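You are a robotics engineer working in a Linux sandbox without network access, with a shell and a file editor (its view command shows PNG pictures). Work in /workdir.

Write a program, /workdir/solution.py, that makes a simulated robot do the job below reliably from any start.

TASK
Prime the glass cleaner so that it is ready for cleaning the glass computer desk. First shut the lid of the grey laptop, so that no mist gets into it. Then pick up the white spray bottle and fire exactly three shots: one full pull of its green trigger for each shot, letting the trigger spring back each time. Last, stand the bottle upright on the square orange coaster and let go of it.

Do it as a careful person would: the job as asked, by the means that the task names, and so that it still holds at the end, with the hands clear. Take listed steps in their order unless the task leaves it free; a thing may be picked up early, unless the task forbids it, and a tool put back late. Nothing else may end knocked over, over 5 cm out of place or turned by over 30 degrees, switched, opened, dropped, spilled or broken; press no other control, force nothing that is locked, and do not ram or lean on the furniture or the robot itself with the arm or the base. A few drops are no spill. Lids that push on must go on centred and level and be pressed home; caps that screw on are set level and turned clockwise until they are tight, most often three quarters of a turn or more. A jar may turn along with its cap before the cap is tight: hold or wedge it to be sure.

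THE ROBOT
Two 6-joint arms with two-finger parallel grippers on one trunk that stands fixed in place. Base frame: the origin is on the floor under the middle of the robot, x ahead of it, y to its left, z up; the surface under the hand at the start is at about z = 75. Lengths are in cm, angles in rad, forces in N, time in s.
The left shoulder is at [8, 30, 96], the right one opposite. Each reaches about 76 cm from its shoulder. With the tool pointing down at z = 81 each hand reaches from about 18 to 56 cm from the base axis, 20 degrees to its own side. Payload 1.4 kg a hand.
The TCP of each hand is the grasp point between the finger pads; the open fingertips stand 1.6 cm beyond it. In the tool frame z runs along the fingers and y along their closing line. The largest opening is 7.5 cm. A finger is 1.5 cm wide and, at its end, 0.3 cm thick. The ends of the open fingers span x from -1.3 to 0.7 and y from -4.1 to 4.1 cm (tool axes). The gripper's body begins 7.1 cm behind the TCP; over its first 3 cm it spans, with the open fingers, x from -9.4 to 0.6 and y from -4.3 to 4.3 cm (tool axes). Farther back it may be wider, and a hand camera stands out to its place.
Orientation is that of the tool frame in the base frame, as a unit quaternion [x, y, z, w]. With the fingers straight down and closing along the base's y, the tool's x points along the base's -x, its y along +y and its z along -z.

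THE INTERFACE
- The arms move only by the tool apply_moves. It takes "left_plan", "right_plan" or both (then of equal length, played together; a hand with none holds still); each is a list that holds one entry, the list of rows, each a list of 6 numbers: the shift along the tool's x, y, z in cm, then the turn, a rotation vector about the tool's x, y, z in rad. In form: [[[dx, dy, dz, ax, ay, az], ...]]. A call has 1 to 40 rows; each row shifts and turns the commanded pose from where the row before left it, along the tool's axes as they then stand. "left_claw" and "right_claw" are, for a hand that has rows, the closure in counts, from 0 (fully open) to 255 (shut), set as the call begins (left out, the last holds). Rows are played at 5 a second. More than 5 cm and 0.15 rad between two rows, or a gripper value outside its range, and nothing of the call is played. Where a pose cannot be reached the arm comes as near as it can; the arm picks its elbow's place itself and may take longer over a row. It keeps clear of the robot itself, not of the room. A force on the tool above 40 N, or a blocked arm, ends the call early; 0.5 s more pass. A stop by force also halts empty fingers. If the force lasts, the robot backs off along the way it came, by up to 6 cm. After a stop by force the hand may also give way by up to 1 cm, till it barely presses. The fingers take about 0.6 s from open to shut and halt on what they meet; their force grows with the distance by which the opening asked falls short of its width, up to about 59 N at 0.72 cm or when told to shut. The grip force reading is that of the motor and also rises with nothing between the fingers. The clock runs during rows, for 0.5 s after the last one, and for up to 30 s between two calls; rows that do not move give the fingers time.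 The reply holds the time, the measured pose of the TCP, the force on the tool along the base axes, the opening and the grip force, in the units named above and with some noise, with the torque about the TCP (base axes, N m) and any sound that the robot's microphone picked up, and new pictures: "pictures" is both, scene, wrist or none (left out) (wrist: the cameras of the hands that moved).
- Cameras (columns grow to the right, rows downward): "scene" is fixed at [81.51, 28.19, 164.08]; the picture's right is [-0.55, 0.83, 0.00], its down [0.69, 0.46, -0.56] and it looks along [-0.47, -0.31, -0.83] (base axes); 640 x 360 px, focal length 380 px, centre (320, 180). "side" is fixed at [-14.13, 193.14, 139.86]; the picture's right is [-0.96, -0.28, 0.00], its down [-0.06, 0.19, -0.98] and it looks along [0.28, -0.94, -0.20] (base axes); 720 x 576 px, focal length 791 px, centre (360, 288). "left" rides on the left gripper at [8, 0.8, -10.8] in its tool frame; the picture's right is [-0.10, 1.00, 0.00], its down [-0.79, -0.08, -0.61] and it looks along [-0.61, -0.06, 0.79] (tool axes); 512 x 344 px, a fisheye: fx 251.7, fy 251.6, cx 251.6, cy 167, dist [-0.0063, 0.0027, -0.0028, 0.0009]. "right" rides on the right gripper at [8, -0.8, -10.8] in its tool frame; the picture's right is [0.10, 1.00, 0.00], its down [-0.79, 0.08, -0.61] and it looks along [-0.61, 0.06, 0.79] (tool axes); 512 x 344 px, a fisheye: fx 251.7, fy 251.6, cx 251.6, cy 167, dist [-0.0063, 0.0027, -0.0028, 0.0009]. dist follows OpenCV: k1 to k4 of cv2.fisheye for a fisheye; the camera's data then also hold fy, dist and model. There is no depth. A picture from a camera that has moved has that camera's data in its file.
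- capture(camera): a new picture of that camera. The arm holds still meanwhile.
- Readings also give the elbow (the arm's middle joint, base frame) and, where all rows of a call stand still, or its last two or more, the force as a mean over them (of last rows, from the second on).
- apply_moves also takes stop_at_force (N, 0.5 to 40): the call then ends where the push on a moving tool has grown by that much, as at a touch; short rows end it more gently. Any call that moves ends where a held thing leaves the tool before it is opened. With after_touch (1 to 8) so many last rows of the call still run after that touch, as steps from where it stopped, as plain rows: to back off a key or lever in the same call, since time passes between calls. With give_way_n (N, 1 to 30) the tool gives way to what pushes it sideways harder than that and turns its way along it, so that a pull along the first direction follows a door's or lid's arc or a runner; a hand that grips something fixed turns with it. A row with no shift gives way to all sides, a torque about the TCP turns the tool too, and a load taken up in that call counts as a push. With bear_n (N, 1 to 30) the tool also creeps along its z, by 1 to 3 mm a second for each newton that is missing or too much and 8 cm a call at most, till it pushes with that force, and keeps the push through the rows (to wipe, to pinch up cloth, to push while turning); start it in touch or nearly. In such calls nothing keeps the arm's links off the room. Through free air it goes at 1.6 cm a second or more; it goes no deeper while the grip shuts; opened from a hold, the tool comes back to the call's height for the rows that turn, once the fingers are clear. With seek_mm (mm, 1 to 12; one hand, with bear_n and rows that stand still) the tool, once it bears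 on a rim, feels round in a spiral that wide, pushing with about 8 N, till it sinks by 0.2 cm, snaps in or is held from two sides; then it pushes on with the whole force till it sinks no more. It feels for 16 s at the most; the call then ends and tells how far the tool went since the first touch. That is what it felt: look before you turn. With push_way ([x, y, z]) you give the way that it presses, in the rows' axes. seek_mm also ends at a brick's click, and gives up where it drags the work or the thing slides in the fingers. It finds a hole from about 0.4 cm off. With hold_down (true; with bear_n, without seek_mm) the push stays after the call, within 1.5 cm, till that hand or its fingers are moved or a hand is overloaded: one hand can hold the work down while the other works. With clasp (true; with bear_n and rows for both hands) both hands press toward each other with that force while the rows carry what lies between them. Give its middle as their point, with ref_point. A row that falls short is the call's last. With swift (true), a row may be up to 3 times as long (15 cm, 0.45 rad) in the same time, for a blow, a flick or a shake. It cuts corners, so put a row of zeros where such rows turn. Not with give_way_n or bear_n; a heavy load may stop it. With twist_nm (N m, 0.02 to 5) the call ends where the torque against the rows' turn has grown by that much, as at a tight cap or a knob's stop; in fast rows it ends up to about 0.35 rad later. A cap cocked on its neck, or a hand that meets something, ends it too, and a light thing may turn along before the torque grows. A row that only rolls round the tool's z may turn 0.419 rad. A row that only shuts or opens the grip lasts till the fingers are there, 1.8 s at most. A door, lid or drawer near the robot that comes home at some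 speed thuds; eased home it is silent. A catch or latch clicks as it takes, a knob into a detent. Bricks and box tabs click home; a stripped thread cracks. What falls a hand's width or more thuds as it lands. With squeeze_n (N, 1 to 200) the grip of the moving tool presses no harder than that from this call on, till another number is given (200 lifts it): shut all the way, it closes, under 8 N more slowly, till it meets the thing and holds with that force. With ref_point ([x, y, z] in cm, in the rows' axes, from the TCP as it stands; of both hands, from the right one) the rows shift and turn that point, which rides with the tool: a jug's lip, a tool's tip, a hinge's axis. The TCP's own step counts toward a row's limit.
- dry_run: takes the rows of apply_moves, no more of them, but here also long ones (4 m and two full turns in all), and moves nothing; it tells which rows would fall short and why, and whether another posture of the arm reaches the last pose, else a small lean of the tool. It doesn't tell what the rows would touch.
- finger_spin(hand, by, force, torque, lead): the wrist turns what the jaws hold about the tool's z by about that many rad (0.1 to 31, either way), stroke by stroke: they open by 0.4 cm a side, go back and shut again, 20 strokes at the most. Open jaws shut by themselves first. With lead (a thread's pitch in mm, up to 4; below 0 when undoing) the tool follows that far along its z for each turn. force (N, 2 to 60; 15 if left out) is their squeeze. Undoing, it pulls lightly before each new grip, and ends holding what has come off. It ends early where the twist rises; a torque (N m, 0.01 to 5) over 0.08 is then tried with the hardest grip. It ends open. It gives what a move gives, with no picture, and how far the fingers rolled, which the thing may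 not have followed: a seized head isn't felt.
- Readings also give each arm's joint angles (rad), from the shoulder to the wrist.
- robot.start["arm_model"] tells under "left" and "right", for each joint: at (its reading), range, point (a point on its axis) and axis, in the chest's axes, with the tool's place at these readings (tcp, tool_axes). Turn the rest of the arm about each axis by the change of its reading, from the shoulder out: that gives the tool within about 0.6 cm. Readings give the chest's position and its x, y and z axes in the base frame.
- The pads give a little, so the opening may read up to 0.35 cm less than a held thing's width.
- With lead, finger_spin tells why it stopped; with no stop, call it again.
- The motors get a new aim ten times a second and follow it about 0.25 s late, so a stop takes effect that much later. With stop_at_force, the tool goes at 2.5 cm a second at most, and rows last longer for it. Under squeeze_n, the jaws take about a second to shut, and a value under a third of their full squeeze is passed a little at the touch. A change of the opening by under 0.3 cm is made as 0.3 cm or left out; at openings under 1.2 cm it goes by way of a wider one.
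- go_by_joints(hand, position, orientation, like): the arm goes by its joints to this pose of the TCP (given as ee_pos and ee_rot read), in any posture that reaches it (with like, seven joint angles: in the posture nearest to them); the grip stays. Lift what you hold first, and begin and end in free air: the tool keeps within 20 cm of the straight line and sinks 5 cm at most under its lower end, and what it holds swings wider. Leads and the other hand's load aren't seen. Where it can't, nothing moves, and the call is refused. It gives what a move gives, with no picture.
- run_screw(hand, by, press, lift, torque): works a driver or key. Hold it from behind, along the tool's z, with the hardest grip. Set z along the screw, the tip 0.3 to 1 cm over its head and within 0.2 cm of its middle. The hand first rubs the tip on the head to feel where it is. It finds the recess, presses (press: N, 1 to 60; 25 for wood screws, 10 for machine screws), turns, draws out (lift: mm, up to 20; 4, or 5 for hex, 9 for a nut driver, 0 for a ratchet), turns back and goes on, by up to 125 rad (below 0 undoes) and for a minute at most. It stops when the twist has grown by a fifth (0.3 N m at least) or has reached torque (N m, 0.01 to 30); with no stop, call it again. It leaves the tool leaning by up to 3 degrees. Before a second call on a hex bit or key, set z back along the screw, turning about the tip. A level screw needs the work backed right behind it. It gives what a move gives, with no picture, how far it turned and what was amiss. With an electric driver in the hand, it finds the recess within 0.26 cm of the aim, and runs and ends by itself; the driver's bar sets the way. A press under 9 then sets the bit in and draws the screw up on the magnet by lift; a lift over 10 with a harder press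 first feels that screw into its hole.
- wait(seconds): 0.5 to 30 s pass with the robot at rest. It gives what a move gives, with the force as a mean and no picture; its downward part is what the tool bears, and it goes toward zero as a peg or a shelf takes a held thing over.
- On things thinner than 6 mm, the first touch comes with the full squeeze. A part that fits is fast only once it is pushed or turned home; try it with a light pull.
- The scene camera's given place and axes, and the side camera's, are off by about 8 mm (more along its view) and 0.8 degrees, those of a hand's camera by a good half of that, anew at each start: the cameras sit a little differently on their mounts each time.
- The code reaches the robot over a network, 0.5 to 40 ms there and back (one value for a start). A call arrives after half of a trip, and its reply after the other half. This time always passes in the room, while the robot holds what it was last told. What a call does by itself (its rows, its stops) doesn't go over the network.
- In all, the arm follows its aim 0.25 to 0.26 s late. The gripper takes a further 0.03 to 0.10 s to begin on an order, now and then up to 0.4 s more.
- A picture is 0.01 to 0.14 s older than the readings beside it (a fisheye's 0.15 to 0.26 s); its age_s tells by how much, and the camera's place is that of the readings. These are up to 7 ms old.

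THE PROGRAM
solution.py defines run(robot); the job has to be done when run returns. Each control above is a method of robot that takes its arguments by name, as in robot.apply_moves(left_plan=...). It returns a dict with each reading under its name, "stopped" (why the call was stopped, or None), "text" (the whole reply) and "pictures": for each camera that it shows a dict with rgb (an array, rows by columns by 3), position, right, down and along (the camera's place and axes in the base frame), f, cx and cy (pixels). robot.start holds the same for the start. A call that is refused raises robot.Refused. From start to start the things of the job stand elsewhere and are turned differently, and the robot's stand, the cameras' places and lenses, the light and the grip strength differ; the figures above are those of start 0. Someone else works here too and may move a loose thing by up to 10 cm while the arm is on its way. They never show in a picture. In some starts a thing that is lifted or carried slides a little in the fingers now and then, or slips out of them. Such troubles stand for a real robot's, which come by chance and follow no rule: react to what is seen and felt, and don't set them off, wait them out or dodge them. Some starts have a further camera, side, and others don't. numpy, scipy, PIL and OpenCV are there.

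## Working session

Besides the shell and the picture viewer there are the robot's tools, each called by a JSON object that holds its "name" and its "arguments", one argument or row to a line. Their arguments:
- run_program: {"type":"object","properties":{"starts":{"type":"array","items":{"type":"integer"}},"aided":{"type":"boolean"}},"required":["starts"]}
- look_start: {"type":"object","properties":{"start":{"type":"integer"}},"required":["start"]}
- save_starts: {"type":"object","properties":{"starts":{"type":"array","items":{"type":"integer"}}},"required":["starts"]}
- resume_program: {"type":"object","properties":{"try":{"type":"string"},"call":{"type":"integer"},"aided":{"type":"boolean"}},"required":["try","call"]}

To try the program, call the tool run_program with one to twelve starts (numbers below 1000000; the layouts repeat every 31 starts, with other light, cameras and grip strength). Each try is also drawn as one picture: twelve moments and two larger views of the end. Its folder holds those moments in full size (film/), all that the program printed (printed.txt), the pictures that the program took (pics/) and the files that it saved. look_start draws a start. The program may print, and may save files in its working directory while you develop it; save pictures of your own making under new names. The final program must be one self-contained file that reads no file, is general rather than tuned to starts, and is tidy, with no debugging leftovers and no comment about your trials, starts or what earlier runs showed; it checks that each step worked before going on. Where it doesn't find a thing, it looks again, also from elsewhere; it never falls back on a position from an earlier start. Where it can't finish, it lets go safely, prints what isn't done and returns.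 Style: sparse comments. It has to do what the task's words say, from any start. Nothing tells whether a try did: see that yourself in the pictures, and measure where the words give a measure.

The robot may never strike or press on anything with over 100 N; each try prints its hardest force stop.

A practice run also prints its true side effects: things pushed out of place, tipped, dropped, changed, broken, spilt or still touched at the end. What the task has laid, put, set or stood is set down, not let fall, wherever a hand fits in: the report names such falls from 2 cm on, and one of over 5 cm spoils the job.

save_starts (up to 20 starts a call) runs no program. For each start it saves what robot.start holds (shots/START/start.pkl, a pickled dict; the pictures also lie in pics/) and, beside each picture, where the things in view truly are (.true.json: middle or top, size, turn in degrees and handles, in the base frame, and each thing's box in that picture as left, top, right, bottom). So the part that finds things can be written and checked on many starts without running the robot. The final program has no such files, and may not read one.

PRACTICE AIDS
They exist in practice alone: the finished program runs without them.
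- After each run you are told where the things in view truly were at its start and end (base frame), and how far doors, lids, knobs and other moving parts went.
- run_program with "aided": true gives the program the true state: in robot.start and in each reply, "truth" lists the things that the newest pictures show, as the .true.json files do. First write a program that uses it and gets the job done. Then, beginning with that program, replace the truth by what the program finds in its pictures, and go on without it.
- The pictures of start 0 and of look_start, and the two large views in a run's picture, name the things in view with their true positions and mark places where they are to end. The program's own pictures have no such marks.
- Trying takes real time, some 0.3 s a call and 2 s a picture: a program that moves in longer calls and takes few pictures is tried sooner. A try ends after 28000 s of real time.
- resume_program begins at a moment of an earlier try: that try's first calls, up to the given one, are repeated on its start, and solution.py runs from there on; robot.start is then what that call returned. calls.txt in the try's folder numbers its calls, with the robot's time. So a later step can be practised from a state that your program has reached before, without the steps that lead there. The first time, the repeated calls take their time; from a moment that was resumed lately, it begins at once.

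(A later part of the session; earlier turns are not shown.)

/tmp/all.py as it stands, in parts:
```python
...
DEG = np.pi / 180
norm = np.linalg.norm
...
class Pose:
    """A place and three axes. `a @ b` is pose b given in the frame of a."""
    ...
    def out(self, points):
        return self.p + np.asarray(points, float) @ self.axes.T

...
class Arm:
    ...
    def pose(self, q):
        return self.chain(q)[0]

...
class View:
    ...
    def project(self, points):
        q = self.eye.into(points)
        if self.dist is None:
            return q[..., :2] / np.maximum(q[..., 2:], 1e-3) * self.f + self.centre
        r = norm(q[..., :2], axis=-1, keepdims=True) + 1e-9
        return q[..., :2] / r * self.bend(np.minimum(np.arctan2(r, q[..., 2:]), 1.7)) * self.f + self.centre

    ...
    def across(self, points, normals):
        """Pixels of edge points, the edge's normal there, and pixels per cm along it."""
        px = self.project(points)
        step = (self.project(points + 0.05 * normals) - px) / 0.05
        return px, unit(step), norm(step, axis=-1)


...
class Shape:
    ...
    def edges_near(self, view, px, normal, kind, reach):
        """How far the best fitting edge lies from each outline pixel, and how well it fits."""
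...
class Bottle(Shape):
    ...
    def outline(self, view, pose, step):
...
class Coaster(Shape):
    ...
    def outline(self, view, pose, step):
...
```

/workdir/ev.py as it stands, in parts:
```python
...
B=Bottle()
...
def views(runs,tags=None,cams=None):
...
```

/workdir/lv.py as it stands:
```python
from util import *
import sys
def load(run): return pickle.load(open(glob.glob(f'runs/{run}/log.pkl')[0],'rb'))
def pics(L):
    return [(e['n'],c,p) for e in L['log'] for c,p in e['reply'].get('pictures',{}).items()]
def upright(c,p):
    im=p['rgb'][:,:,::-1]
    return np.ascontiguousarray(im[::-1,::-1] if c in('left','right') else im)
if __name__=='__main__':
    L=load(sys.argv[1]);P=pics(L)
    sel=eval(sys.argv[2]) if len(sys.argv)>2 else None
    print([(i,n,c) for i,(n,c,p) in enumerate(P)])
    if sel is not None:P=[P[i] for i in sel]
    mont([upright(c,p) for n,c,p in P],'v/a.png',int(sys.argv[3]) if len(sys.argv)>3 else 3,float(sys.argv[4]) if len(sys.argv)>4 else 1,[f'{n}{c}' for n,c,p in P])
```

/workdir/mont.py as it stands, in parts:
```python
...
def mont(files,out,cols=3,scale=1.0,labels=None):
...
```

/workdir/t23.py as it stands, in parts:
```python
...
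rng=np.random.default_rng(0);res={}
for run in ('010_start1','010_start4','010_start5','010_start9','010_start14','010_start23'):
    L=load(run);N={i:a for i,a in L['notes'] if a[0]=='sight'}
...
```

```bash
cd /workdir && cat > t30.py <<'EOF'
from ev import *
rows=[]
for f in sorted(glob.glob('runs/01[23]*/log.pkl')):
    L=pickle.load(open(f,'rb'));A={h:Arm(L['start'],h) for h in('left','right')};prev={h:None for h in A}
    for e in L['log']:
        r=e['reply']
        if 'clock' not in r: continue
        for h in A:
            s=e['state'][h];q=np.array(r[h+'_joint angles'])[Arm.JOINTS]
            if prev[h] is not None and np.abs(prev[h][0]-s['aim']).max()>1e-9 and prev[h][3]>0.9 and e['call']=='apply_moves':
                a0,a,m=A[h].pose(prev[h][0]),A[h].pose(s['aim']),A[h].pose(prev[h][1])
                st=(r['stopped'] or '');st=st[8:16] if 'blocked' in st else ''
                if norm(a.p-m.p)>7.6 and r['clock']-prev[h][2]<(1.45 if st else 1.15): rows.append((norm(a.p-m.p),f[5:8]+':'+f[14:-8],e['n'],h[0],(s['aim']-prev[h][1])/DEG,a.p-a0.p,prev[h][4],st))
            prev[h]=(s['aim'],q,r['clock'],s['load'],r[h+'_ft_force'])
rows.sort(key=lambda r:-r[0])
np.set_printoptions(precision=1)
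for r in rows: print('%.1f'%r[0],*r[1:])
EOF
python t30.py
```

```text
9.8 013:22 62 l [ 0.3 -6.1 -1.6 -8.5  0.2 -0.3] [ 0.  -0.2  1.9] [8.0, -6.8, -5.3] 
9.7 012:19 72 r [ 0.4 -5.9 -2.4 -6.2  0.3  0.6] [-0.5 -0.3  1.5] [6.8, 6.3, -5.1] 
9.5 013:30 124 l [-0.2 -3.7 -3.9 -8.7  0.4 -0.6] [ 0.1 -0.   0.6] [1.8, -0.9, -10.2] in row 1
9.3 013:30 122 l [ 0.4 -3.8 -3.6 -8.6  3.1 -0.5] [0.3 0.1 2. ] [3.8, -2.3, -6.8] 
9.1 013:30 83 l [ 0.3 -4.7 -0.9 -9.5 -1.5  0.8] [-0.4 -0.5  1.3] [-1.8, 2.2, -8.3] in row 1
9.0 013:29 103 l [-0.6 -3.3 -3.7 -9.4  2.8 -0.2] [0.5 0.4 1.9] [2.3, -1.4, -7.4] 
8.7 013:28 160 r [ 0.4 -5.1 -3.3 -5.8  0.9  0.3] [-0.1 -0.3  1.6] [4.4, 5.1, -6.0] 
8.7 013:29 105 l [-0.3 -3.1 -3.4 -9.6  1.7 -0.4] [0.1 0.  0.4] [0.5, 0.2, -10.7] 
8.2 013:15 96 r [  0.4  -2.   -3.3 -10.4   3.2  -0.2] [ 0.5 -0.5  1. ] [-1.3, -2.4, -9.1] 
8.1 013:18 55 l [ 0.4 -4.2 -1.3 -9.7  0.7  0.7] [ 0.  -0.4  1.4] [-2.7, 3.4, -10.4] 
7.9 013:26 53 r [ 0.3 -3.2 -3.4 -7.8 -1.3  0.5] [0.2 0.5 1. ] [0.8, -1.8, -10.8] 
7.9 013:18 175 r [ 0.5 -1.9 -4.  -8.   1.5  0.4] [0.1 0.2 0.4] [-3.3, -4.5, -10.5] in row 1
7.6 012:6 39 l [  0.1  -2.1  -1.8 -10.4  -1.5  -0.5] [ 0.3 -0.6 -0.2] [-5.2, 5.0, -10.0] 
```

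```bash
cd /workdir && cat > t31.py <<'EOF'
from ev import *
ims=[]
for run,ns in (('013_start15',(101,301)),('010_start5',(111,)),('010_start4',(94,))):
    L=load(run);N={i:a for i,a in L['notes'] if a[0]=='sight'}
    for r,n,tag,c,V,T in views([run]):
        if n in ns:
            a=N[n];P=Pose(a[3],a[4]);cx,cy=V.project(P.out([1,0,22])).astype(int);w=50 if '013' in run else 90
            crop=lambda im:cv2.resize(im[max(0,cy-w):cy+w,cx-w:cx+w][::-1,::-1],(300,300),interpolation=cv2.INTER_CUBIC)
            pts,nor,kind,wt=B.outline(V,P,0.25);px,nn,sc=V.across(pts,nor);off,fit=B.edges_near(V,px,nn,kind,2)
            print(run,n,[(k,round(float((wt*fit/(1+(off/1.2)**2))[kind==k].sum()/wt[kind==k].sum()),2)) for k in(1,2,3) if (kind==k).any()])
            ims+=[crop(V.colour[:,:,::-1].clip(0,255).astype(np.uint8)),crop(cv2.cvtColor((V.tints['green']*255).astype(np.uint8),cv2.COLOR_GRAY2BGR))]
mont(ims,'v/a.png',4,1.0)
EOF
python t31.py
```

```text
013_start15 101 [(1, 0.12), (2, 0.48), (3, 0.23)]
013_start15 301 [(1, 0.09), (2, 0.4), (3, 0.22)]
010_start5 111 [(1, 0.23), (2, 0.32), (3, 0.06)]
010_start4 94 [(1, 0.18), (2, 0.31)]
```

View /workdir/v/a.png

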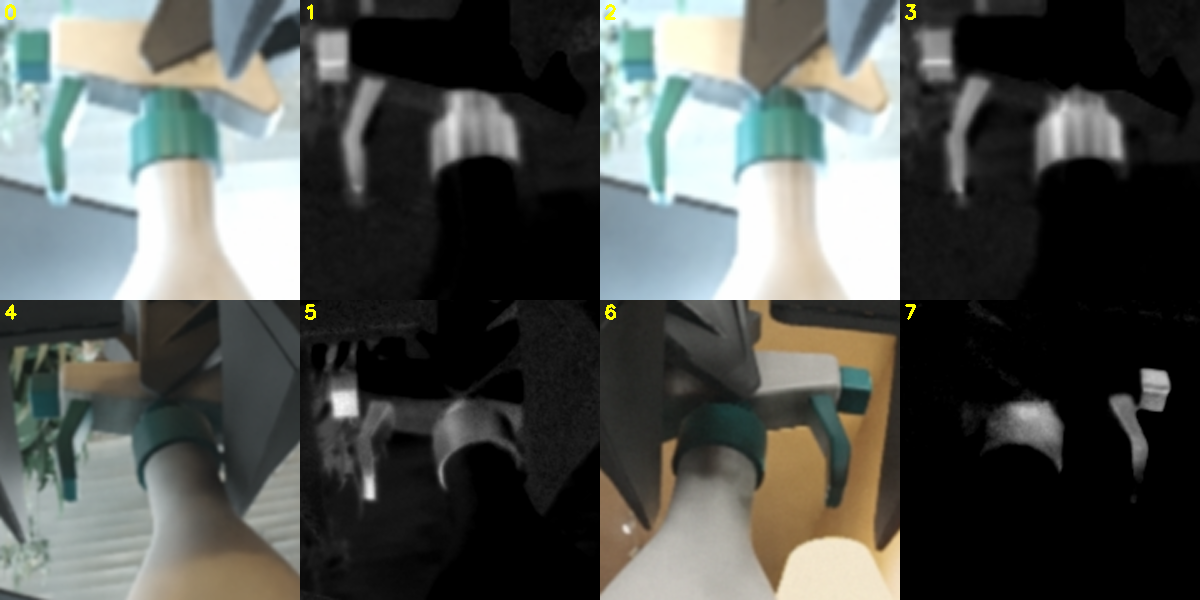

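```bash
cd /workdir && wc -l src/*.py && cat src/a_base.py src/b_shapes.py
```

```text
  252 src/a_base.py
  276 src/b_shapes.py
  147 src/d_hand.py
  440 src/e_job.py
 1115 total
"""Shut the laptop, fire three shots from the spray bottle, and stand it on the coaster.

One hand holds the bottle by its head while the other pinches the trigger against the neck.
Lengths are in cm and angles in rad, in the base frame unless said otherwise.
"""
import contextlib
import copy
import itertools

import cv2
import numpy as np
from scipy.ndimage import map_coordinates
from scipy.optimize import minimize
from scipy.spatial import ConvexHull
from scipy.spatial.transform import Rotation

DESK = 75.0
UP = np.array([0.0, 0.0, 1.0])
DEG = np.pi / 180
norm = np.linalg.norm


class Trouble(Exception):
    """A step did not work out."""


class Lost(Trouble):
    def __init__(self):
        super().__init__("I do not see the bottle where it was")


class Stopped(Trouble):
    """A move ended before its last row."""


# ---------------------------------------------------------------- geometry

def unit(v):
    return v / (norm(v, axis=-1, keepdims=True) + 1e-12)


def rot(v):
    angle = norm(v)
    x, y, z = unit(np.asarray(v, float))
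    k = np.array([[0, -z, y], [z, 0, -x], [-y, x, 0]])
    return np.eye(3) + np.sin(angle) * k + (1 - np.cos(angle)) * k @ k


def rotvec(matrix):
    return Rotation.from_matrix(matrix).as_rotvec()


def wrap(angle):
    return (angle + np.pi) % (2 * np.pi) - np.pi


def bearing(v):
    return np.arctan2(v[1], v[0])


def polish(worth, x, steps):
    simplex = x + np.vstack([np.zeros(len(x)), np.diag(steps)])
    return minimize(lambda x: -worth(x), x, method="Nelder-Mead",
                    options={"initial_simplex": simplex, "xatol": 0.01, "fatol": 5e-4}).x


class Pose:
    """A place and three axes. `a @ b` is pose b given in the frame of a."""

    def __init__(self, p, axes):
        self.p, self.axes = np.array(p, float), np.array(axes, float)

    def __matmul__(self, other):
        return Pose(self.out(other.p), self.axes @ other.axes)

    def inverse(self):
        return Pose(-self.p @ self.axes, self.axes.T)

    def out(self, points):
        return self.p + np.asarray(points, float) @ self.axes.T

    def into(self, points):
        return (np.asarray(points, float) - self.p) @ self.axes

    def moved(self, shift):
        return Pose(self.p + shift, self.axes)

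    def turned(self, turn, about):
        r = rot(turn)
        return Pose(about + r @ (self.p - about), r @ self.axes)

    def back(self, distance):
        return self.moved(-distance * self.axes[:, 2])

    def span(self, other, lever=30.0):
        return max(norm(self.p - other.p), lever * norm(rotvec(self.axes.T @ other.axes)))

    @property
    def yaw(self):
        return bearing(self.axes[:, 0])

    @property
    def tilt(self):
        return np.arccos(min(1.0, self.axes[2, 2]))


def standing(x, y, yaw, z=DESK):
    return Pose([x, y, z], rot(yaw * UP))


def aimed(p, heading, pitch):
    """The tool at p, pointing along heading and pitched down, with its camera below."""
    return Pose(p, rot(heading * UP) @ rot([0, np.pi / 2 + pitch, 0]))


class Arm:
    JOINTS = [0, 1, 3, 4, 5, 6]

    def __init__(self, start, side):
        model = start["arm_model"][side]
        chest = Pose(start["chest position"], np.array(start["chest axes"]).T)
        self.zero = np.array(model["at"])[self.JOINTS]
        self.low, self.high = np.array(model["range"])[self.JOINTS].T
        self.points = chest.out(model["point"])[self.JOINTS]
        self.axes = unit(np.array(model["axis"])[self.JOINTS] @ chest.axes.T)
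        self.tool = chest @ Pose(model["tcp"], np.array(model["tool_axes"]).T)

    def chain(self, q):
        link, points, axes = Pose(np.zeros(3), np.eye(3)), [], []
        for point, axis, turn in zip(self.points, self.axes, q - self.zero):
            points.append(link.out(point))
            axes.append(link.axes @ axis)
            link = link.turned(axes[-1] * turn, points[-1])
        return link @ self.tool, np.array(points), np.array(axes)

    def pose(self, q):
        return self.chain(q)[0]

    def solve(self, goal, q=None, margin=0.05):
        """Joint angles that reach the pose, or None."""
        q = self.zero if q is None else q
        for _ in range(40):
            tool, points, axes = self.chain(q)
            error = np.r_[goal.p - tool.p, 20 * rotvec(goal.axes @ tool.axes.T)]
            if np.abs(error).max() < 0.01:
                return q
            jac = np.c_[np.cross(axes, tool.p - points), 20 * axes].T
            step = np.linalg.solve(jac.T @ jac + 0.5 * np.eye(6), jac.T @ error)
            step *= min(1.0, 0.4 / np.abs(step).max())
            q, before = np.clip(q + step, self.low + margin, self.high - margin), q
            if np.abs(q - before).max() < 1e-4:
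                break
        return None

    def slack(self, *goals):
        """The least room that any joint has at these poses; negative if one is out of reach."""
        room, q = np.inf, None
        for goal in goals:
            q = self.solve(goal, q)
            if q is None:
                return -1.0
            room = min(room, (q - self.low).min(), (self.high - q).min())
        return room

    def route(self, q, goals):
        """The joint path of straight moves through the poses as far as it goes, and whether that is all the way."""
        path = [q]
        for goal in goals:
            first = self.pose(path[-1])
            turn = rotvec(goal.axes @ first.axes.T)
            for f in np.linspace(0, 1, int(first.span(goal) / 2) + 2)[1:]:
                q = self.solve(Pose(first.p + f * (goal.p - first.p), rot(f * turn) @ first.axes), path[-1], 0.03)
                if q is None:
                    return path, False
                path.append(q)
        return path, True


# ---------------------------------------------------------------- pictures

def sample(image, px):
    px = px.astype(np.float32)
    return cv2.remap(image, px[..., 0], px[..., 1], cv2.INTER_LINEAR, borderMode=cv2.BORDER_REPLICATE)


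def blur(image, sigma):
    return cv2.GaussianBlur(image, (0, 0), sigma)


def ridge_index(normal):
    return np.round(np.arctan2(normal[..., 1], normal[..., 0]) / np.pi * 6).astype(int) % 6


class View:
    """One picture with its lens, its colour maps and its edge maps in six directions."""

    def __init__(self, picture):
        self.colour = blur(np.asarray(picture["rgb"], np.float32)[..., :3], 0.6)
        self.size = np.array(self.colour.shape[1::-1])
        u, _, vt = np.linalg.svd(np.array([picture["right"], picture["down"], picture["along"]]).T)
        self.eye = Pose(picture["position"], u @ vt)
        self.f = np.array([picture["f"], picture.get("fy", picture["f"])], float)
        self.centre = np.array([picture["cx"], picture["cy"]], float) - 0.5
        self.dist = picture["dist"] if picture.get("model") == "fisheye" else None

        r, g, b = np.moveaxis(self.colour, -1, 0)
        cyan = np.minimum(g, (g + b) / 2) - np.maximum(0, b - g)
        hue = (g - b) / np.maximum(r - b, 1)
        self.tints = {"green": np.clip((cyan - r) / (cyan + r + 25) / 0.35, 0, 1),
                      "orange": np.clip((r - b) / (r + b + 25) / 0.35, 0, 1) * np.clip(2.2 - abs(hue - 0.47) / 0.18, 0, 1)}
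        log = np.log(self.colour + 25)
        gx, gy = cv2.Sobel(log, -1, 1, 0) / 8, cv2.Sobel(log, -1, 0, 1) / 8
        self.ridges = np.array([np.minimum(1, norm(gx * np.cos(a) + gy * np.sin(a), axis=2) / 0.25)
                                for a in np.arange(6) * np.pi / 6], np.float32)
        self.bright, self.busy = log.mean(2), blur(self.ridges.max(0), 1.0)
        self.cache = {}

    def seen_from(self, eye):
        view = copy.copy(self)
        view.eye = eye
        return view

    def bend(self, t):
        return t * np.polyval([*self.dist[::-1], 1], t * t)

    def project(self, points):
        q = self.eye.into(points)
        if self.dist is None:
            return q[..., :2] / np.maximum(q[..., 2:], 1e-3) * self.f + self.centre
        r = norm(q[..., :2], axis=-1, keepdims=True) + 1e-9
        return q[..., :2] / r * self.bend(np.minimum(np.arctan2(r, q[..., 2:]), 1.7)) * self.f + self.centre

    def rays(self, px):
        m = (np.asarray(px, float) - self.centre) / self.f
        t = r = norm(m, axis=-1, keepdims=True) + 1e-9
        if self.dist is None:
            t = np.arctan(r)
        else:
            for _ in range(4):
                t = t + r - self.bend(t)
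        return np.concatenate([m / r * np.sin(t), np.cos(t)], -1) @ self.eye.axes.T

    def shows(self, px, margin=3):
        return ((px >= margin) & (px <= self.size - 1 - margin)).all(-1)

    def across(self, points, normals):
        """Pixels of edge points, the edge's normal there, and pixels per cm along it."""
        px = self.project(points)
        step = (self.project(points + 0.05 * normals) - px) / 0.05
        return px, unit(step), norm(step, axis=-1)


# ---------------------------------------------------------------- finding things

def ring(a, b, z, power=2.0, n=20):
    t = np.arange(n) * 2 * np.pi / n
    c, s = np.cos(t), np.sin(t)
    return np.c_[a * np.sign(c) * abs(c) ** (2 / power), b * np.sign(s) * abs(s) ** (2 / power), np.full(n, z)]


def slab(half_width, *profile):
    return np.array([[x, y, z] for x, z in profile for y in (-half_width, half_width)])


def rim(x0, x1, half_width, step):
    """Points round a rectangle, and their outward normals."""
    corners = np.array([[x0, -half_width, 0], [x1, -half_width, 0], [x1, half_width, 0], [x0, half_width, 0]])
    pairs = [(a + f * (b - a), np.cross(unit(b - a), UP)) for a, b in zip(corners, np.roll(corners, -1, 0))
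             for f in np.linspace(0.06, 0.94, int(norm(b - a) / step) + 2)]
    return np.array(pairs).transpose(1, 0, 2)


class Shape:
    """Fits a thing's outline to a picture. Edges of kind PLAIN are any edges; the others bound its tint.

    A subclass gives outline(view, pose, step): visible points, outward normals, kinds and weights.
    """

    PLAIN, TINTED, EXTRA = 1, 2, 3
    PIVOT = np.zeros(3)
    JUDGED, INSET, STEP = (TINTED,), 0.35, 0.6

    def scale(self, view, pose):
        return view.f[0] / norm(pose.out(self.PIVOT) - view.eye.p)

    def slide(self, view, pose, span):
        """Shift the thing across the line of sight to where it matches best."""
        points, normals, kind, weight = self.outline(view, pose, self.STEP)
        px, normal, _ = view.across(points, normals)
        scale = self.scale(view, pose)
        k = max(1, int(scale / 5))
        if (self.TINT, k) not in view.cache:
            small = [cv2.resize(m, None, fx=1 / k, fy=1 / k, interpolation=cv2.INTER_AREA)
                     for m in (view.tints[self.TINT], *view.ridges)]
            small[1:] = [cv2.dilate(m, np.ones((3, 3))) for m in small[1:]]
            view.cache[self.TINT, k] = [np.pad(blur(m, 0.9), 300, constant_values=m.min()) for m in small]
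        tint, *ridges = view.cache[self.TINT, k]
        n, inset = int(span * scale / k) + 1, max(1.5 * k, self.INSET * scale)

        def patch(image, at):
            corner = np.round((at + 0.5) / k - 0.5).astype(int) + 300 - n
            i, j = np.clip(corner, 0, np.array(image.shape[::-1]) - 2 * n - 1)
            return image[j:j + 2 * n + 1, i:i + 2 * n + 1]

        score = np.zeros((2 * n + 1, 2 * n + 1), np.float32)
        for part in self.JUDGED:
            mine = (kind == part) & view.shows(px, -n * k)
            for at, out, w in zip(px[mine], normal[mine], weight[mine] / max(weight[kind == part].sum(), 25)):
                if part == self.PLAIN:
                    score += w * (0.5 * patch(ridges[ridge_index(out)], at) - patch(tint, at - 2 * inset * out))
                else:
                    score += w * np.clip(patch(tint, at - inset * out) - patch(tint, at + inset * out), -0.3, 0.8)
        j, i = np.unravel_index(score.argmax(), score.shape)
        pivot = pose.out(self.PIVOT)
        ray = view.rays(view.project(pivot) + k * np.array([i - n, j - n]))
        return score[j, i], pose.moved(view.eye.p + ray * view.f[0] / scale - pivot)

    def edges_near(self, view, px, normal, kind, reach):
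        """How far the best fitting edge lies from each outline pixel, and how well it fits."""
        s = np.arange(-reach - 2, reach + 2.01, 0.5)
        strip = px[:, None] + normal[:, None] * s[:, None]
        colour, tint = sample(view.colour, strip), sample(view.tints[self.TINT], strip)
        a, b, s = colour[:, 5:-3], colour[:, 3:-5], s[4:-4]
        edge = norm(a - b, axis=2) / (25 + 0.075 * (a + b).sum(2))
        inner, outer = tint[:, :-8], tint[:, 8:]
        tinted = np.clip(0.15 + (inner - outer) / 0.5, 0, 1) * np.minimum(1, edge / 0.25) * np.minimum(1, 0.6 + 0.4 * edge)
        fit = np.where((kind == self.PLAIN)[:, None], np.minimum(1, edge / 0.7) * (1 - inner), tinted)
        fit[:, 1:-1] *= (edge[:, 1:-1] >= edge[:, :-2]) & (edge[:, 1:-1] > edge[:, 2:])
        fit[:, [0, -1]] = 0
        i, k = np.arange(len(px)), (fit * np.exp(-0.75 * (s / reach) ** 2)).argmax(1).clip(1, len(s) - 2)
        before, peak, after = edge[i, k - 1], edge[i, k], edge[i, k + 1]
        offset = s[k] + 0.5 * np.clip(0.5 * (before - after) / np.minimum(before - 2 * peak + after, -1e-6), -1, 1)
        return offset, fit[i, k] * view.shows(px)

    def refine(self, view, guess):
        """Fit all six degrees of freedom; gives a quality from 0 to 1 and the pose."""
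        lean = 4 * DEG if view.dist is not None else 2 * DEG
        pose, prior = guess, np.diag(1 / np.array([3, 3, 3, lean, lean, 12 * DEG]) ** 2)
        widest = min(12, 3 * self.INSET * self.scale(view, pose))
        for reach in np.maximum(2, np.round(widest * np.array([1, 0.75, 0.5, 0.33, 0.25, 0, 0]))):
            points, normals, kind, weight = self.outline(view, pose, max(0.4 * self.STEP, 2 / self.scale(view, pose)))
            if len(points) < 10:
                return 0.0, guess
            px, normal, scale = view.across(points, normals)
            offset, fit = self.edges_near(view, px, normal, kind, reach)
            pivot = pose.out(self.PIVOT)
            jac = np.c_[normals, np.cross(points - pivot, normals)] * scale[:, None]
            drift = np.r_[pivot - guess.out(self.PIVOT), rotvec(pose.axes @ guess.axes.T)]
            trust, x = fit * weight * np.where(kind == self.TINTED, 0.5, 0.2), np.zeros(6)
            for _ in range(6):
                w = trust / (1 + ((offset - jac @ x) / (0.25 * reach + 0.2)) ** 2) ** 2
                x = np.linalg.solve(jac.T @ (jac * w[:, None]) + prior, jac.T @ (w * offset) - prior @ drift)
            pose = pose.turned(x[3:], pivot).moved(x[:3])
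        hits = weight * fit / (1 + ((offset - jac @ x) / 1.2) ** 2)
        due = weight * np.where(view.shows(px), 1, 0.3)
        shares = [hits[kind == part].sum() / max(25, due[kind == part].sum()) for part in self.JUDGED]
        return np.prod(shares) ** (1 / len(shares)), pose

    def best(self, view, seeds, span, tries=4):
        """The best fit that starts from one of the seeds: (quality, pose)."""
        slid = sorted((self.slide(view, seed, span) for seed in seeds), key=lambda hit: -hit[0])
        return max([(0.0, None)] + [self.refine(view, pose) for _, pose in slid[:tries]], key=lambda hit: hit[0])

    def search(self, view, yaws, z=DESK):
        """The best fit anywhere on the desk where the picture has the thing's tint."""
        places = np.array(list(itertools.product(range(26, 65, 6), range(-42, 37, 6), [z])))
        px = view.project(places + self.PIVOT)
        clear = cv2.distanceTransform((blur(view.tints[self.TINT], 1.0) < 0.35).astype(np.uint8), cv2.DIST_L2, 3)
        near = sample(clear, px[None])[0] < 4.5 * view.f[0] / norm(places + self.PIVOT - view.eye.p, axis=1)
        seeds = [standing(x, y, yaw * DEG, z) for x, y, _ in places[near & view.shows(px)] for yaw in yaws]
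        return self.best(view, seeds, 4.5, tries=12)


class Bottle(Shape):
    """The bottle's frame has x along the nozzle and z up from its foot."""

    TINT, JUDGED = "green", (Shape.PLAIN, Shape.TINTED)
    PIVOT = COLLAR = np.array([0.0, 0.0, 22.0])

    def __init__(self):
        body = [ring(4.82, 2.49, 0, 2.86), ring(5.25, 2.9, 0.8, 2.86), ring(5.25, 2.9, 10.3, 2.86),
                ring(4.77, 2.48, 11.6, 2.86), ring(3.72, 2.14, 13.7, 2.44), ring(2.24, 2.03, 16.5),
                ring(1.41, 1.41, 18.2), ring(1.39, 1.39, 20.84)]
        white = [np.vstack(body[:5])] + [np.vstack(body[i:i + 2]) for i in (4, 5, 6)] + [
            slab(1.15, (-1.51, 23.65), (1.37, 23.89), (4.39, 24.84), (4.39, 26.96), (-2.18, 26.64), (-3.08, 26.1)),
            slab(1.15, (-3.99, 23.04), (-3.36, 22.49), (-1.51, 23.65), (-2.58, 26.1), (-3.08, 26.1))]
        green = [np.vstack([ring(1.65, 1.65, z) for z in (20.84, 22.61)]),
                 np.vstack([ring(1.03, 1.03, z, n=12) for z in (22.61, 24.2)]),
                 slab(0.71, (4.3, 25.16), (5.85, 25.16), (5.85, 26.69), (4.3, 26.69)),
                 slab(0.61, (3.16, 24.8), (3.95, 22.09), (4.7, 22.09), (3.91, 24.8)),
                 slab(0.61, (3.95, 22.09), (4.7, 22.09), (4.38, 20.11), (3.82, 20.11))]
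        self.kinds = [self.PLAIN] * len(white) + [self.TINTED] * len(green)
        self.faces, edges = [], []
        for corners in white + green:
            hull = ConvexHull(corners)
            self.faces.append(np.unique(hull.equations.round(6), axis=0))
            normals = hull.equations[:, :3]
            for i, j in np.ndindex(hull.neighbors.shape):
                k, triangle = hull.neighbors[i, j], corners[hull.simplices[i]]
                if k > i and normals[i] @ normals[k] < 0.99999:
                    edges.append([triangle[j - 1], triangle[j - 2], normals[i], normals[k]])
        self.edges = np.array(edges)
        x = np.linspace(-4.89, 4.89, 13)
        y = 2.9 * (1 - abs(x / 5.25) ** 2.86) ** (1 / 2.86)
        label = np.vstack([np.c_[x, y, 0 * x + 1.27], np.c_[x, y, 0 * x + 9.94][::-1]])
        self.seams = np.vstack([np.stack([loop, np.roll(loop, 1, 0)], 1) for loop in (body[-1], label)])

    def cast(self, eye, targets):
        """What the ray to each target meets (the label counts as EXTRA), and how far away."""
        rays = unit(targets - eye)
        depth, kind = np.full(len(rays), 1e6), np.zeros(len(rays), int)
        for faces, part in zip(self.faces, self.kinds):
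            slope = rays @ faces[:, :3].T
            t = -(faces[:, :3] @ eye + faces[:, 3]) / np.where(abs(slope) < 1e-9, 1e-9, slope)
            enter, leave = np.where(slope < 0, t, -np.inf).max(1), np.where(slope >= 0, t, np.inf).min(1)
            hit = (enter > 0) & (enter < leave) & (enter < depth)
            depth[hit], kind[hit] = enter[hit], part
        x, y, z = (eye + rays * depth[:, None]).T
        kind[(kind > 0) & (y > 0) & (abs(x) < 4.89) & (z > 1.27) & (z < 9.94)] = self.EXTRA
        return kind, depth

    def outline(self, view, pose, step):
        eye = pose.into(view.eye.p)
        facing = ((self.edges[:, :1] - eye) * self.edges[:, 2:]).sum(2)
        lines = np.vstack([self.edges[facing.prod(1) < 0, :2], self.seams])
        along = lines[:, 1] - lines[:, 0]
        spacing = step * np.where(lines[:, :, 2].min(1) < 18, 2, 1)
        count = np.maximum(1, np.round(norm(along, axis=1) / spacing)).astype(int)
        i = np.repeat(np.arange(len(lines)), count)
        points = lines[i, 0] + along[i] * np.concatenate([(np.arange(n) + 0.5) / n for n in count])[:, None]
        normals = np.cross(unit(points - eye), along[i])
        weight = np.minimum(1, norm(normals, axis=1) / count[i] / step)
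        normals = unit(normals)
        (a, depth_a), (b, depth_b) = (self.cast(eye, points + side * normals) for side in (0.06, -0.06))
        keep = (a != b) & (np.minimum(depth_a, depth_b) > norm(points - eye, axis=1) - 1.2)
        normals[a > b] *= -1
        return pose.out(points[keep]), normals[keep] @ pose.axes.T, np.maximum(a, b)[keep], weight[keep]

    def track(self, view, guess, span, turns=(0,), ranges=(1,)):
        collar = guess.out(self.COLLAR)
        return self.best(view, [guess.turned(turn * DEG * UP, collar).moved((collar - view.eye.p) * (far - 1))
                                for turn in turns for far in ranges], span)

    def find(self, view):
        quality, pose = self.search(view, range(0, 360, 30))
        if pose is None:
            return quality, pose
        return max((quality, pose), self.track(view, pose, 1.5, (0, 45, -45, 90, -90, 135, -135, 180)), key=lambda hit: hit[0])


class Coaster(Shape):
    """The coaster's top face; the bottle at `cover`, if any, hides a part of it."""

    TINT, THICKNESS = "orange", 0.4

    def __init__(self, bottle, cover=None):
        self.bottle, self.cover = bottle, cover

    def outline(self, view, pose, step):
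        points, normals = rim(-4.75, 4.75, 4.75, step)
        points, normals = pose.out(points), normals @ pose.axes.T
        keep = np.ones(len(points), bool)
        if self.cover is not None:
            eye, targets = self.cover.into(view.eye.p), self.cover.into(points - 0.4 * normals)
            keep = self.bottle.cast(eye, targets)[1] > norm(targets - eye, axis=1)
        return points[keep], normals[keep], np.full(keep.sum(), self.TINTED), np.ones(keep.sum())

    def find(self, view):
        return self.search(view, range(0, 90, 18), DESK + self.THICKNESS)


class Laptop:
    """The open laptop: a dark, even screen and a dark, busy keyboard, both framed in even grey.

    Its frame lies in the middle of the deck, with x toward the hinge.
    """

    DECK, HINGE = DESK + 4.8, np.array([11.3, 0.0, 0.4])
    SCREEN, KEYS, PALM = (-21.5, -0.9, 15.0), (-1.35, 8.3, 13.75), (-11.5, -1.35, 16.0)

    def __init__(self):
        self.parts = []
        for x0, x1, half in (self.SCREEN, self.KEYS, self.PALM):
            points, normals = rim(x0, x1, half, 2.5)
            area = list(itertools.product(np.linspace(x0 + 2, x1 - 2, 4), np.linspace(2 - half, half - 2, 11), [0]))
            self.parts.append((points + normals * np.array([0.5, 1.5, -0.5, -1.5])[:, None, None], np.array(area)))

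    def match(self, view, pose, angle, shifts=np.zeros((1, 3))):
        def seen(image, frame, points):
            return sample(image, view.project(frame.out(points).reshape(-1, 3) + shifts[:, None]))

        def contrast(frame, rims):
            outer, inner = np.split(seen(view.bright, frame, rims), 2, axis=1)
            return np.tanh((outer - inner) / 0.15).mean(1)

        def busy(frame, area):
            return np.tanh(seen(view.busy, frame, area) / 0.2).mean(1)

        lid = pose @ Pose(self.HINGE, rot([0, angle, 0]))
        screen, keys, palm = self.parts
        return (contrast(lid, screen[0]) + contrast(pose, keys[0]) - busy(lid, screen[1]) - busy(pose, palm[1])
                + 0.3 * busy(pose, keys[1])) / 2

    def refine(self, view, guess, angle):
        def posed(x):
            return guess.turned(x[3:6], guess.p).moved(x[:3])

        def worth(x):
            return self.match(view, posed(x), x[6])[0] - 3 * x[3:5] @ x[3:5] - 0.5 * x[5] ** 2

        x = np.r_[np.zeros(6), angle]
        for size in (1.0, 0.4):
            x = polish(worth, x, size * np.array([1, 1, 1, 0.04, 0.04, 0.05, 0.08]))
        return worth(x), posed(x), x[6]

    def find(self, view):
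        """(quality, pose, angle of the lid). The deck is level, so its seeming tilt is put down to the camera."""
        shifts = np.array(list(itertools.product(range(48, 83, 2), range(-14, 33, 2), np.arange(-7.5, 8, 1.5))))
        seeds = []
        for angle in np.array([50, 60, 72, 85]) * DEG:
            score = self.match(view, standing(0, 0, 0, self.DECK), angle, shifts)
            seeds += [(score[i], standing(0, 0, 0, self.DECK).moved(shifts[i]), angle) for i in np.argsort(-score)[:3]]
        seeds.sort(key=lambda seed: -seed[0])
        quality, pose, angle = max((self.refine(view, pose, angle) for _, pose, angle in seeds[:6]), key=lambda hit: hit[0])
        pose = pose.turned(np.cross(pose.axes[:, 2], UP), view.eye.p)
        return quality, standing(*pose.p[:2], np.clip(pose.yaw / 2, -0.3, 0.3), self.DECK), angle
```

```bash
cd /workdir && cat src/d_hand.py && cat build.sh && cat ed.py && cat dev.py 2>/dev/null || cat src/dev.py
```

```text
# ---------------------------------------------------------------- the hands

class Hand:
    """One arm, steered in joint space so that friction and sag can be made up for."""

    FRICTION = np.array([0.15, 0.4, 0.42, 0.35, 0.3, 0.2]) * DEG
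    WEIGHT = 8.0
    STIFFNESS = np.array([80, 80, 80, 15, 15, 15]) * 100.0
    FINGER = [[(0.79, 3.95, 1.6), (0.79, 4.47, -1.37), 14], [(0.79, 4.47, -1.37), (0.79, 5.99, -5.09), 16],
              [(0.79, 5.99, -5.09), (0.79, 6.1, -6.2), 4], [(0.79, 3.66, 1.4), (0.79, 4.09, -6.15), 14],
              [(-0.34, 3.79, 1.65), (-1.66, 3.81, 0.4), 6], [(-1.66, 3.81, 0.4), (-3.16, 3.91, -1.3), 6],
              [(-3.16, 3.91, -1.3), (-4.46, 3.97, -3.0), 6]]

    def __init__(self, robot, side):
        self.robot, self.side, self.other = robot, side, None
        self.sign = 1 if side == "left" else -1
        self.arm = Arm(robot.start, side)
        self.read(robot.start)
        self.meant = self.aim = self.q
        self.trim, self.droop, self.way, self.load = np.zeros(6), np.zeros(6), np.zeros(6), 0.0
        self.mount, self.finger_views = np.zeros(6), []
        self.ways_out, self.clicks = [], 0
        if side in robot.start["pictures"]:
            self.calibrate(View(robot.start["pictures"][side]))

    def read(self, reply):
        self.q = np.array(reply[self.side + "_joint angles"])[Arm.JOINTS]
        self.pose, self.gap = self.arm.pose(self.q), reply[self.side + "_finger_gap"]

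    def listen(self, reply):
        self.clicks += any("click" in line for line in reply["text"].splitlines() if line.startswith("heard"))
        return reply

    def offset(self, q, load):
        """How far the motors must aim beyond q with this share of the bottle's weight."""
        tool, points, axes = self.arm.chain(q)
        sag = self.WEIGHT * np.cross(axes, tool.p - points)[:, 2] / self.STIFFNESS
        return self.trim + self.FRICTION * self.way + load * (sag + self.droop)

    def play(self, rows, claw=None, **options):
        if claw is not None:
            options[self.side + "_claw"] = claw
        reply = self.listen(self.robot.apply_moves(**{self.side + "_plan": [rows]}, **options))
        self.read(reply)
        self.other.read(reply)
        if reply["stopped"] or "out of reach" in reply["text"]:
            self.way, self.meant = np.zeros(6), self.q
            for hand in sorted((self, self.other), key=lambda hand: -hand.load):
                hand.aim_anew()
            raise Stopped(f"the {self.side} arm stopped early ({reply['stopped'] or 'out of reach'})")

    def aim_anew(self):
        """A stop resets the commanded pose of both hands; set it again, so that rows start from a known pose."""
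        self.load *= self.gap > 1
        self.aim = np.clip(self.meant + self.offset(self.meant, self.load), self.arm.low + 0.005, self.arm.high - 0.005)
        goal = self.arm.pose(self.aim)
        self.read(self.robot.go_by_joints(hand=self.side, position=goal.p.tolist(), like=np.insert(self.q, 2, 0).tolist(),
                                          orientation=Rotation.from_matrix(goal.axes).as_quat().tolist()))

    def follow(self, path, speed=15.0, load=None, free=True):
        """Run along a joint path that starts at self.meant. Free moves teach the arm's offsets; moves into touch do not."""
        path, first = np.array(path), self.load
        load = first if load is None else load
        poses = [self.arm.pose(q) for q in path]
        lengths = np.cumsum([0] + [a.span(b) + 1e-6 for a, b in zip(poses, poses[1:])])
        count = int(2.5 * np.pi * (lengths[-1] + 3 * abs(load - first)) / speed) + 1
        rows, tool = [], self.arm.pose(self.aim)
        for i in range(1, count + 1):
            f = (1 - np.cos(np.pi * i / count)) / 2
            q = np.array([np.interp(f * lengths[-1], lengths, column) for column in path.T])
            self.way = np.where(abs(q - self.meant) > 0.05 * DEG, np.sign(q - self.meant), self.way)
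            self.meant, self.load = q, first + f * (load - first)
            self.aim = np.clip(q + self.offset(q, self.load), self.arm.low + 0.005, self.arm.high - 0.005)
            ahead = self.arm.pose(self.aim)
            rows.append([float(x) for x in (*tool.into(ahead.p), *rotvec(tool.axes.T @ ahead.axes))])
            tool = ahead
            if i == count or len(rows) == 40:
                self.play(rows)
                rows = []
        self.read(self.listen(self.robot.wait(seconds=0.5)))
        if free:
            if self.load > 0.5:
                self.droop = self.droop + self.meant - self.q
            else:
                self.trim = self.trim + self.meant - self.q
            self.meant = self.q

    def move(self, *goals, within=None, **options):
        """Straight lines through the poses; `within` asks for the last to be met that closely."""
        path, whole = self.arm.route(self.meant, goals)
        if not whole:
            raise Trouble(f"the {self.side} arm cannot reach {goals[-1].p.round()}")
        self.follow(path, **options)
        for _ in range(4):
            if within is None or self.pose.span(goals[-1], 10) < within:
                break
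            self.follow([self.meant, path[-1]], speed=10)

    def swing(self, *choices):
        """A long move through free air to the first pose in reach, straight if the joints allow it."""
        for goal in choices:
            end = self.arm.solve(goal)
            if end is not None:
                path, whole = self.arm.route(self.meant, [goal])
                return self.follow(path if whole else np.linspace(self.meant, end, 16))
        raise Trouble(f"the {self.side} arm cannot reach {choices[0].p.round()}")

    def withdraw(self):
        """Leave the work by the first of the noted ways that is in reach, or by the last as far as it goes."""
        if self.ways_out:
            routes = [self.arm.route(self.meant, way) for way in self.ways_out]
            self.follow(next((path for path, whole in routes if whole), routes[-1][0]), speed=9, load=0.0)
        self.ways_out = []

    def fingers(self, closure, seconds=1.0, **options):
        self.play([[0.0] * 6] * round(5 * seconds), claw=closure, **options)

    def calibrate(self, view):
        """Find how the camera truly sits on the hand, from the edges of the open fingers."""
        self.finger_views.append(view.ridges)
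        ridges = np.mean(self.finger_views, axis=0)
        view = view.seen_from(self.pose.inverse() @ view.eye)
        points, along = np.array([[side * (a + (i + 0.5) / n * np.subtract(b, a)), side * np.subtract(b, a)]
                                  for side in np.array([[1, 1, 1], [1, -1, 1]])
                                  for a, b, n in self.FINGER for i in range(n)]).transpose(1, 0, 2)
        way = ridge_index(view.across(points, along)[1][:, ::-1] * [-1, 1])
        coarse, fine = (np.array([blur(m, sigma) for m in ridges]) for sigma in (1.5, 0.6))
        shifts = np.array(list(itertools.product(np.arange(-1.32, 1.33, 0.12), repeat=3)))
        px = np.clip(np.round(view.project(points - shifts[:, None])), 0, view.size - 1).astype(int)
        score = coarse[way, px[..., 1], px[..., 0]].mean(1) - 0.01 * (shifts ** 2).sum(1)
        x = np.r_[shifts[score.argmax()], 0, 0, 0]

        def worth(x):
            px = view.seen_from(view.eye.turned(x[3:] / 100, view.eye.p).moved(x[:3])).project(points)
            match = map_coordinates(fine, [way, px[:, 1], px[:, 0]], order=1).mean()
            return match - 0.01 * x[:3] @ x[:3] - 0.008 * x[3:] @ x[3:]

        self.mount = polish(worth, x, [0.06] * 3 + [0.4] * 3) / [1, 1, 1, 100, 100, 100]

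    def look(self, calibrate=False):
        view = View(self.listen(self.robot.capture(camera=self.side))["pictures"][self.side])
        if calibrate and self.gap > 7.2 and len(self.finger_views) < 6:
            self.calibrate(view)
        shift, turn = self.mount.reshape(2, 3) @ self.pose.axes.T
        return view.seen_from(view.eye.turned(turn, view.eye.p).moved(shift))


cat src/a_base.py src/b_shapes.py src/d_hand.py src/e_job.py > /tmp/all.py
if [ "$1" = final ]; then grep -v -E '^\s*(note\(|TAG\[0\] =)' /tmp/all.py > solution.py; else cat /tmp/all.py dev.py > solution.py; fi
python -c "import solution"; wc -l solution.py
def sub(f,a,b):
    f='src/'+f+'.py';s=open(f).read();assert s.count(a)==1,(f,a,s.count(a));open(f,'w').write(s.replace(a,b))
def between(f,a,b,new):
    f='src/'+f+'.py';s=open(f).read();assert s.count(a)==1,(a,s.count(a));i=s.index(a);j=s.index(b,i+1);open(f,'w').write(s[:i]+new+s[j:])


# ---- dev harness
import pickle
_run = run
LOG = []
class Tap:
    def __init__(s, robot):
        s.r = robot; s.start = robot.start; s.Refused = robot.Refused; s.last = robot.start; s.n = 0; s.seen = {t['name']: t for t in robot.start.get('truth', [])}
    def __getattr__(s, k):
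        f = getattr(s.r, k)
        def g(**kw):
            r = f(**kw); s.n += 1
            if 'clock' in r: s.last = r
            if 'truth' in r: s.seen.update({t['name']: t for t in r['truth']})
            extra = [l for l in r['text'].split('\n') if l.startswith(('heard',))]
            if extra and extra != ['heard: click'] or r.get('stopped') or 'reach' in r['text']: print('   #', s.n, extra, r.get('stopped'), [l for l in r['text'].split('\n') if 'reach' in l])
            LOG.append(dict(n=s.n, call=k, kw={a: b for a, b in kw.items() if 'plan' not in a}, tag=TAG[0], state={h.side: dict(aim=h.aim, meant=h.meant, load=h.load, way=h.way, mount=h.mount, trim=h.trim, droop=h.droop) for h in HANDS}, reply={a: b for a, b in r.items() if a != 'text' or k != 'capture'}))
            return r
        return g
TAG = ['']
HANDS = []
_init = Hand.__init__
def _spy(self, *a):
    _init(self, *a); HANDS.append(self)
Hand.__init__ = _spy
NOTES = []
def note(*a):
    NOTES.append((len(LOG), a))
def run(robot):
    global TAP
    TAP = Tap(robot)
    try:
        _run(TAP)
    except Exception:
        import traceback; print(traceback.format_exc()[-700:])
    pickle.dump(dict(log=LOG, notes=NOTES, start=robot.start), open('log.pkl', 'wb'))
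```

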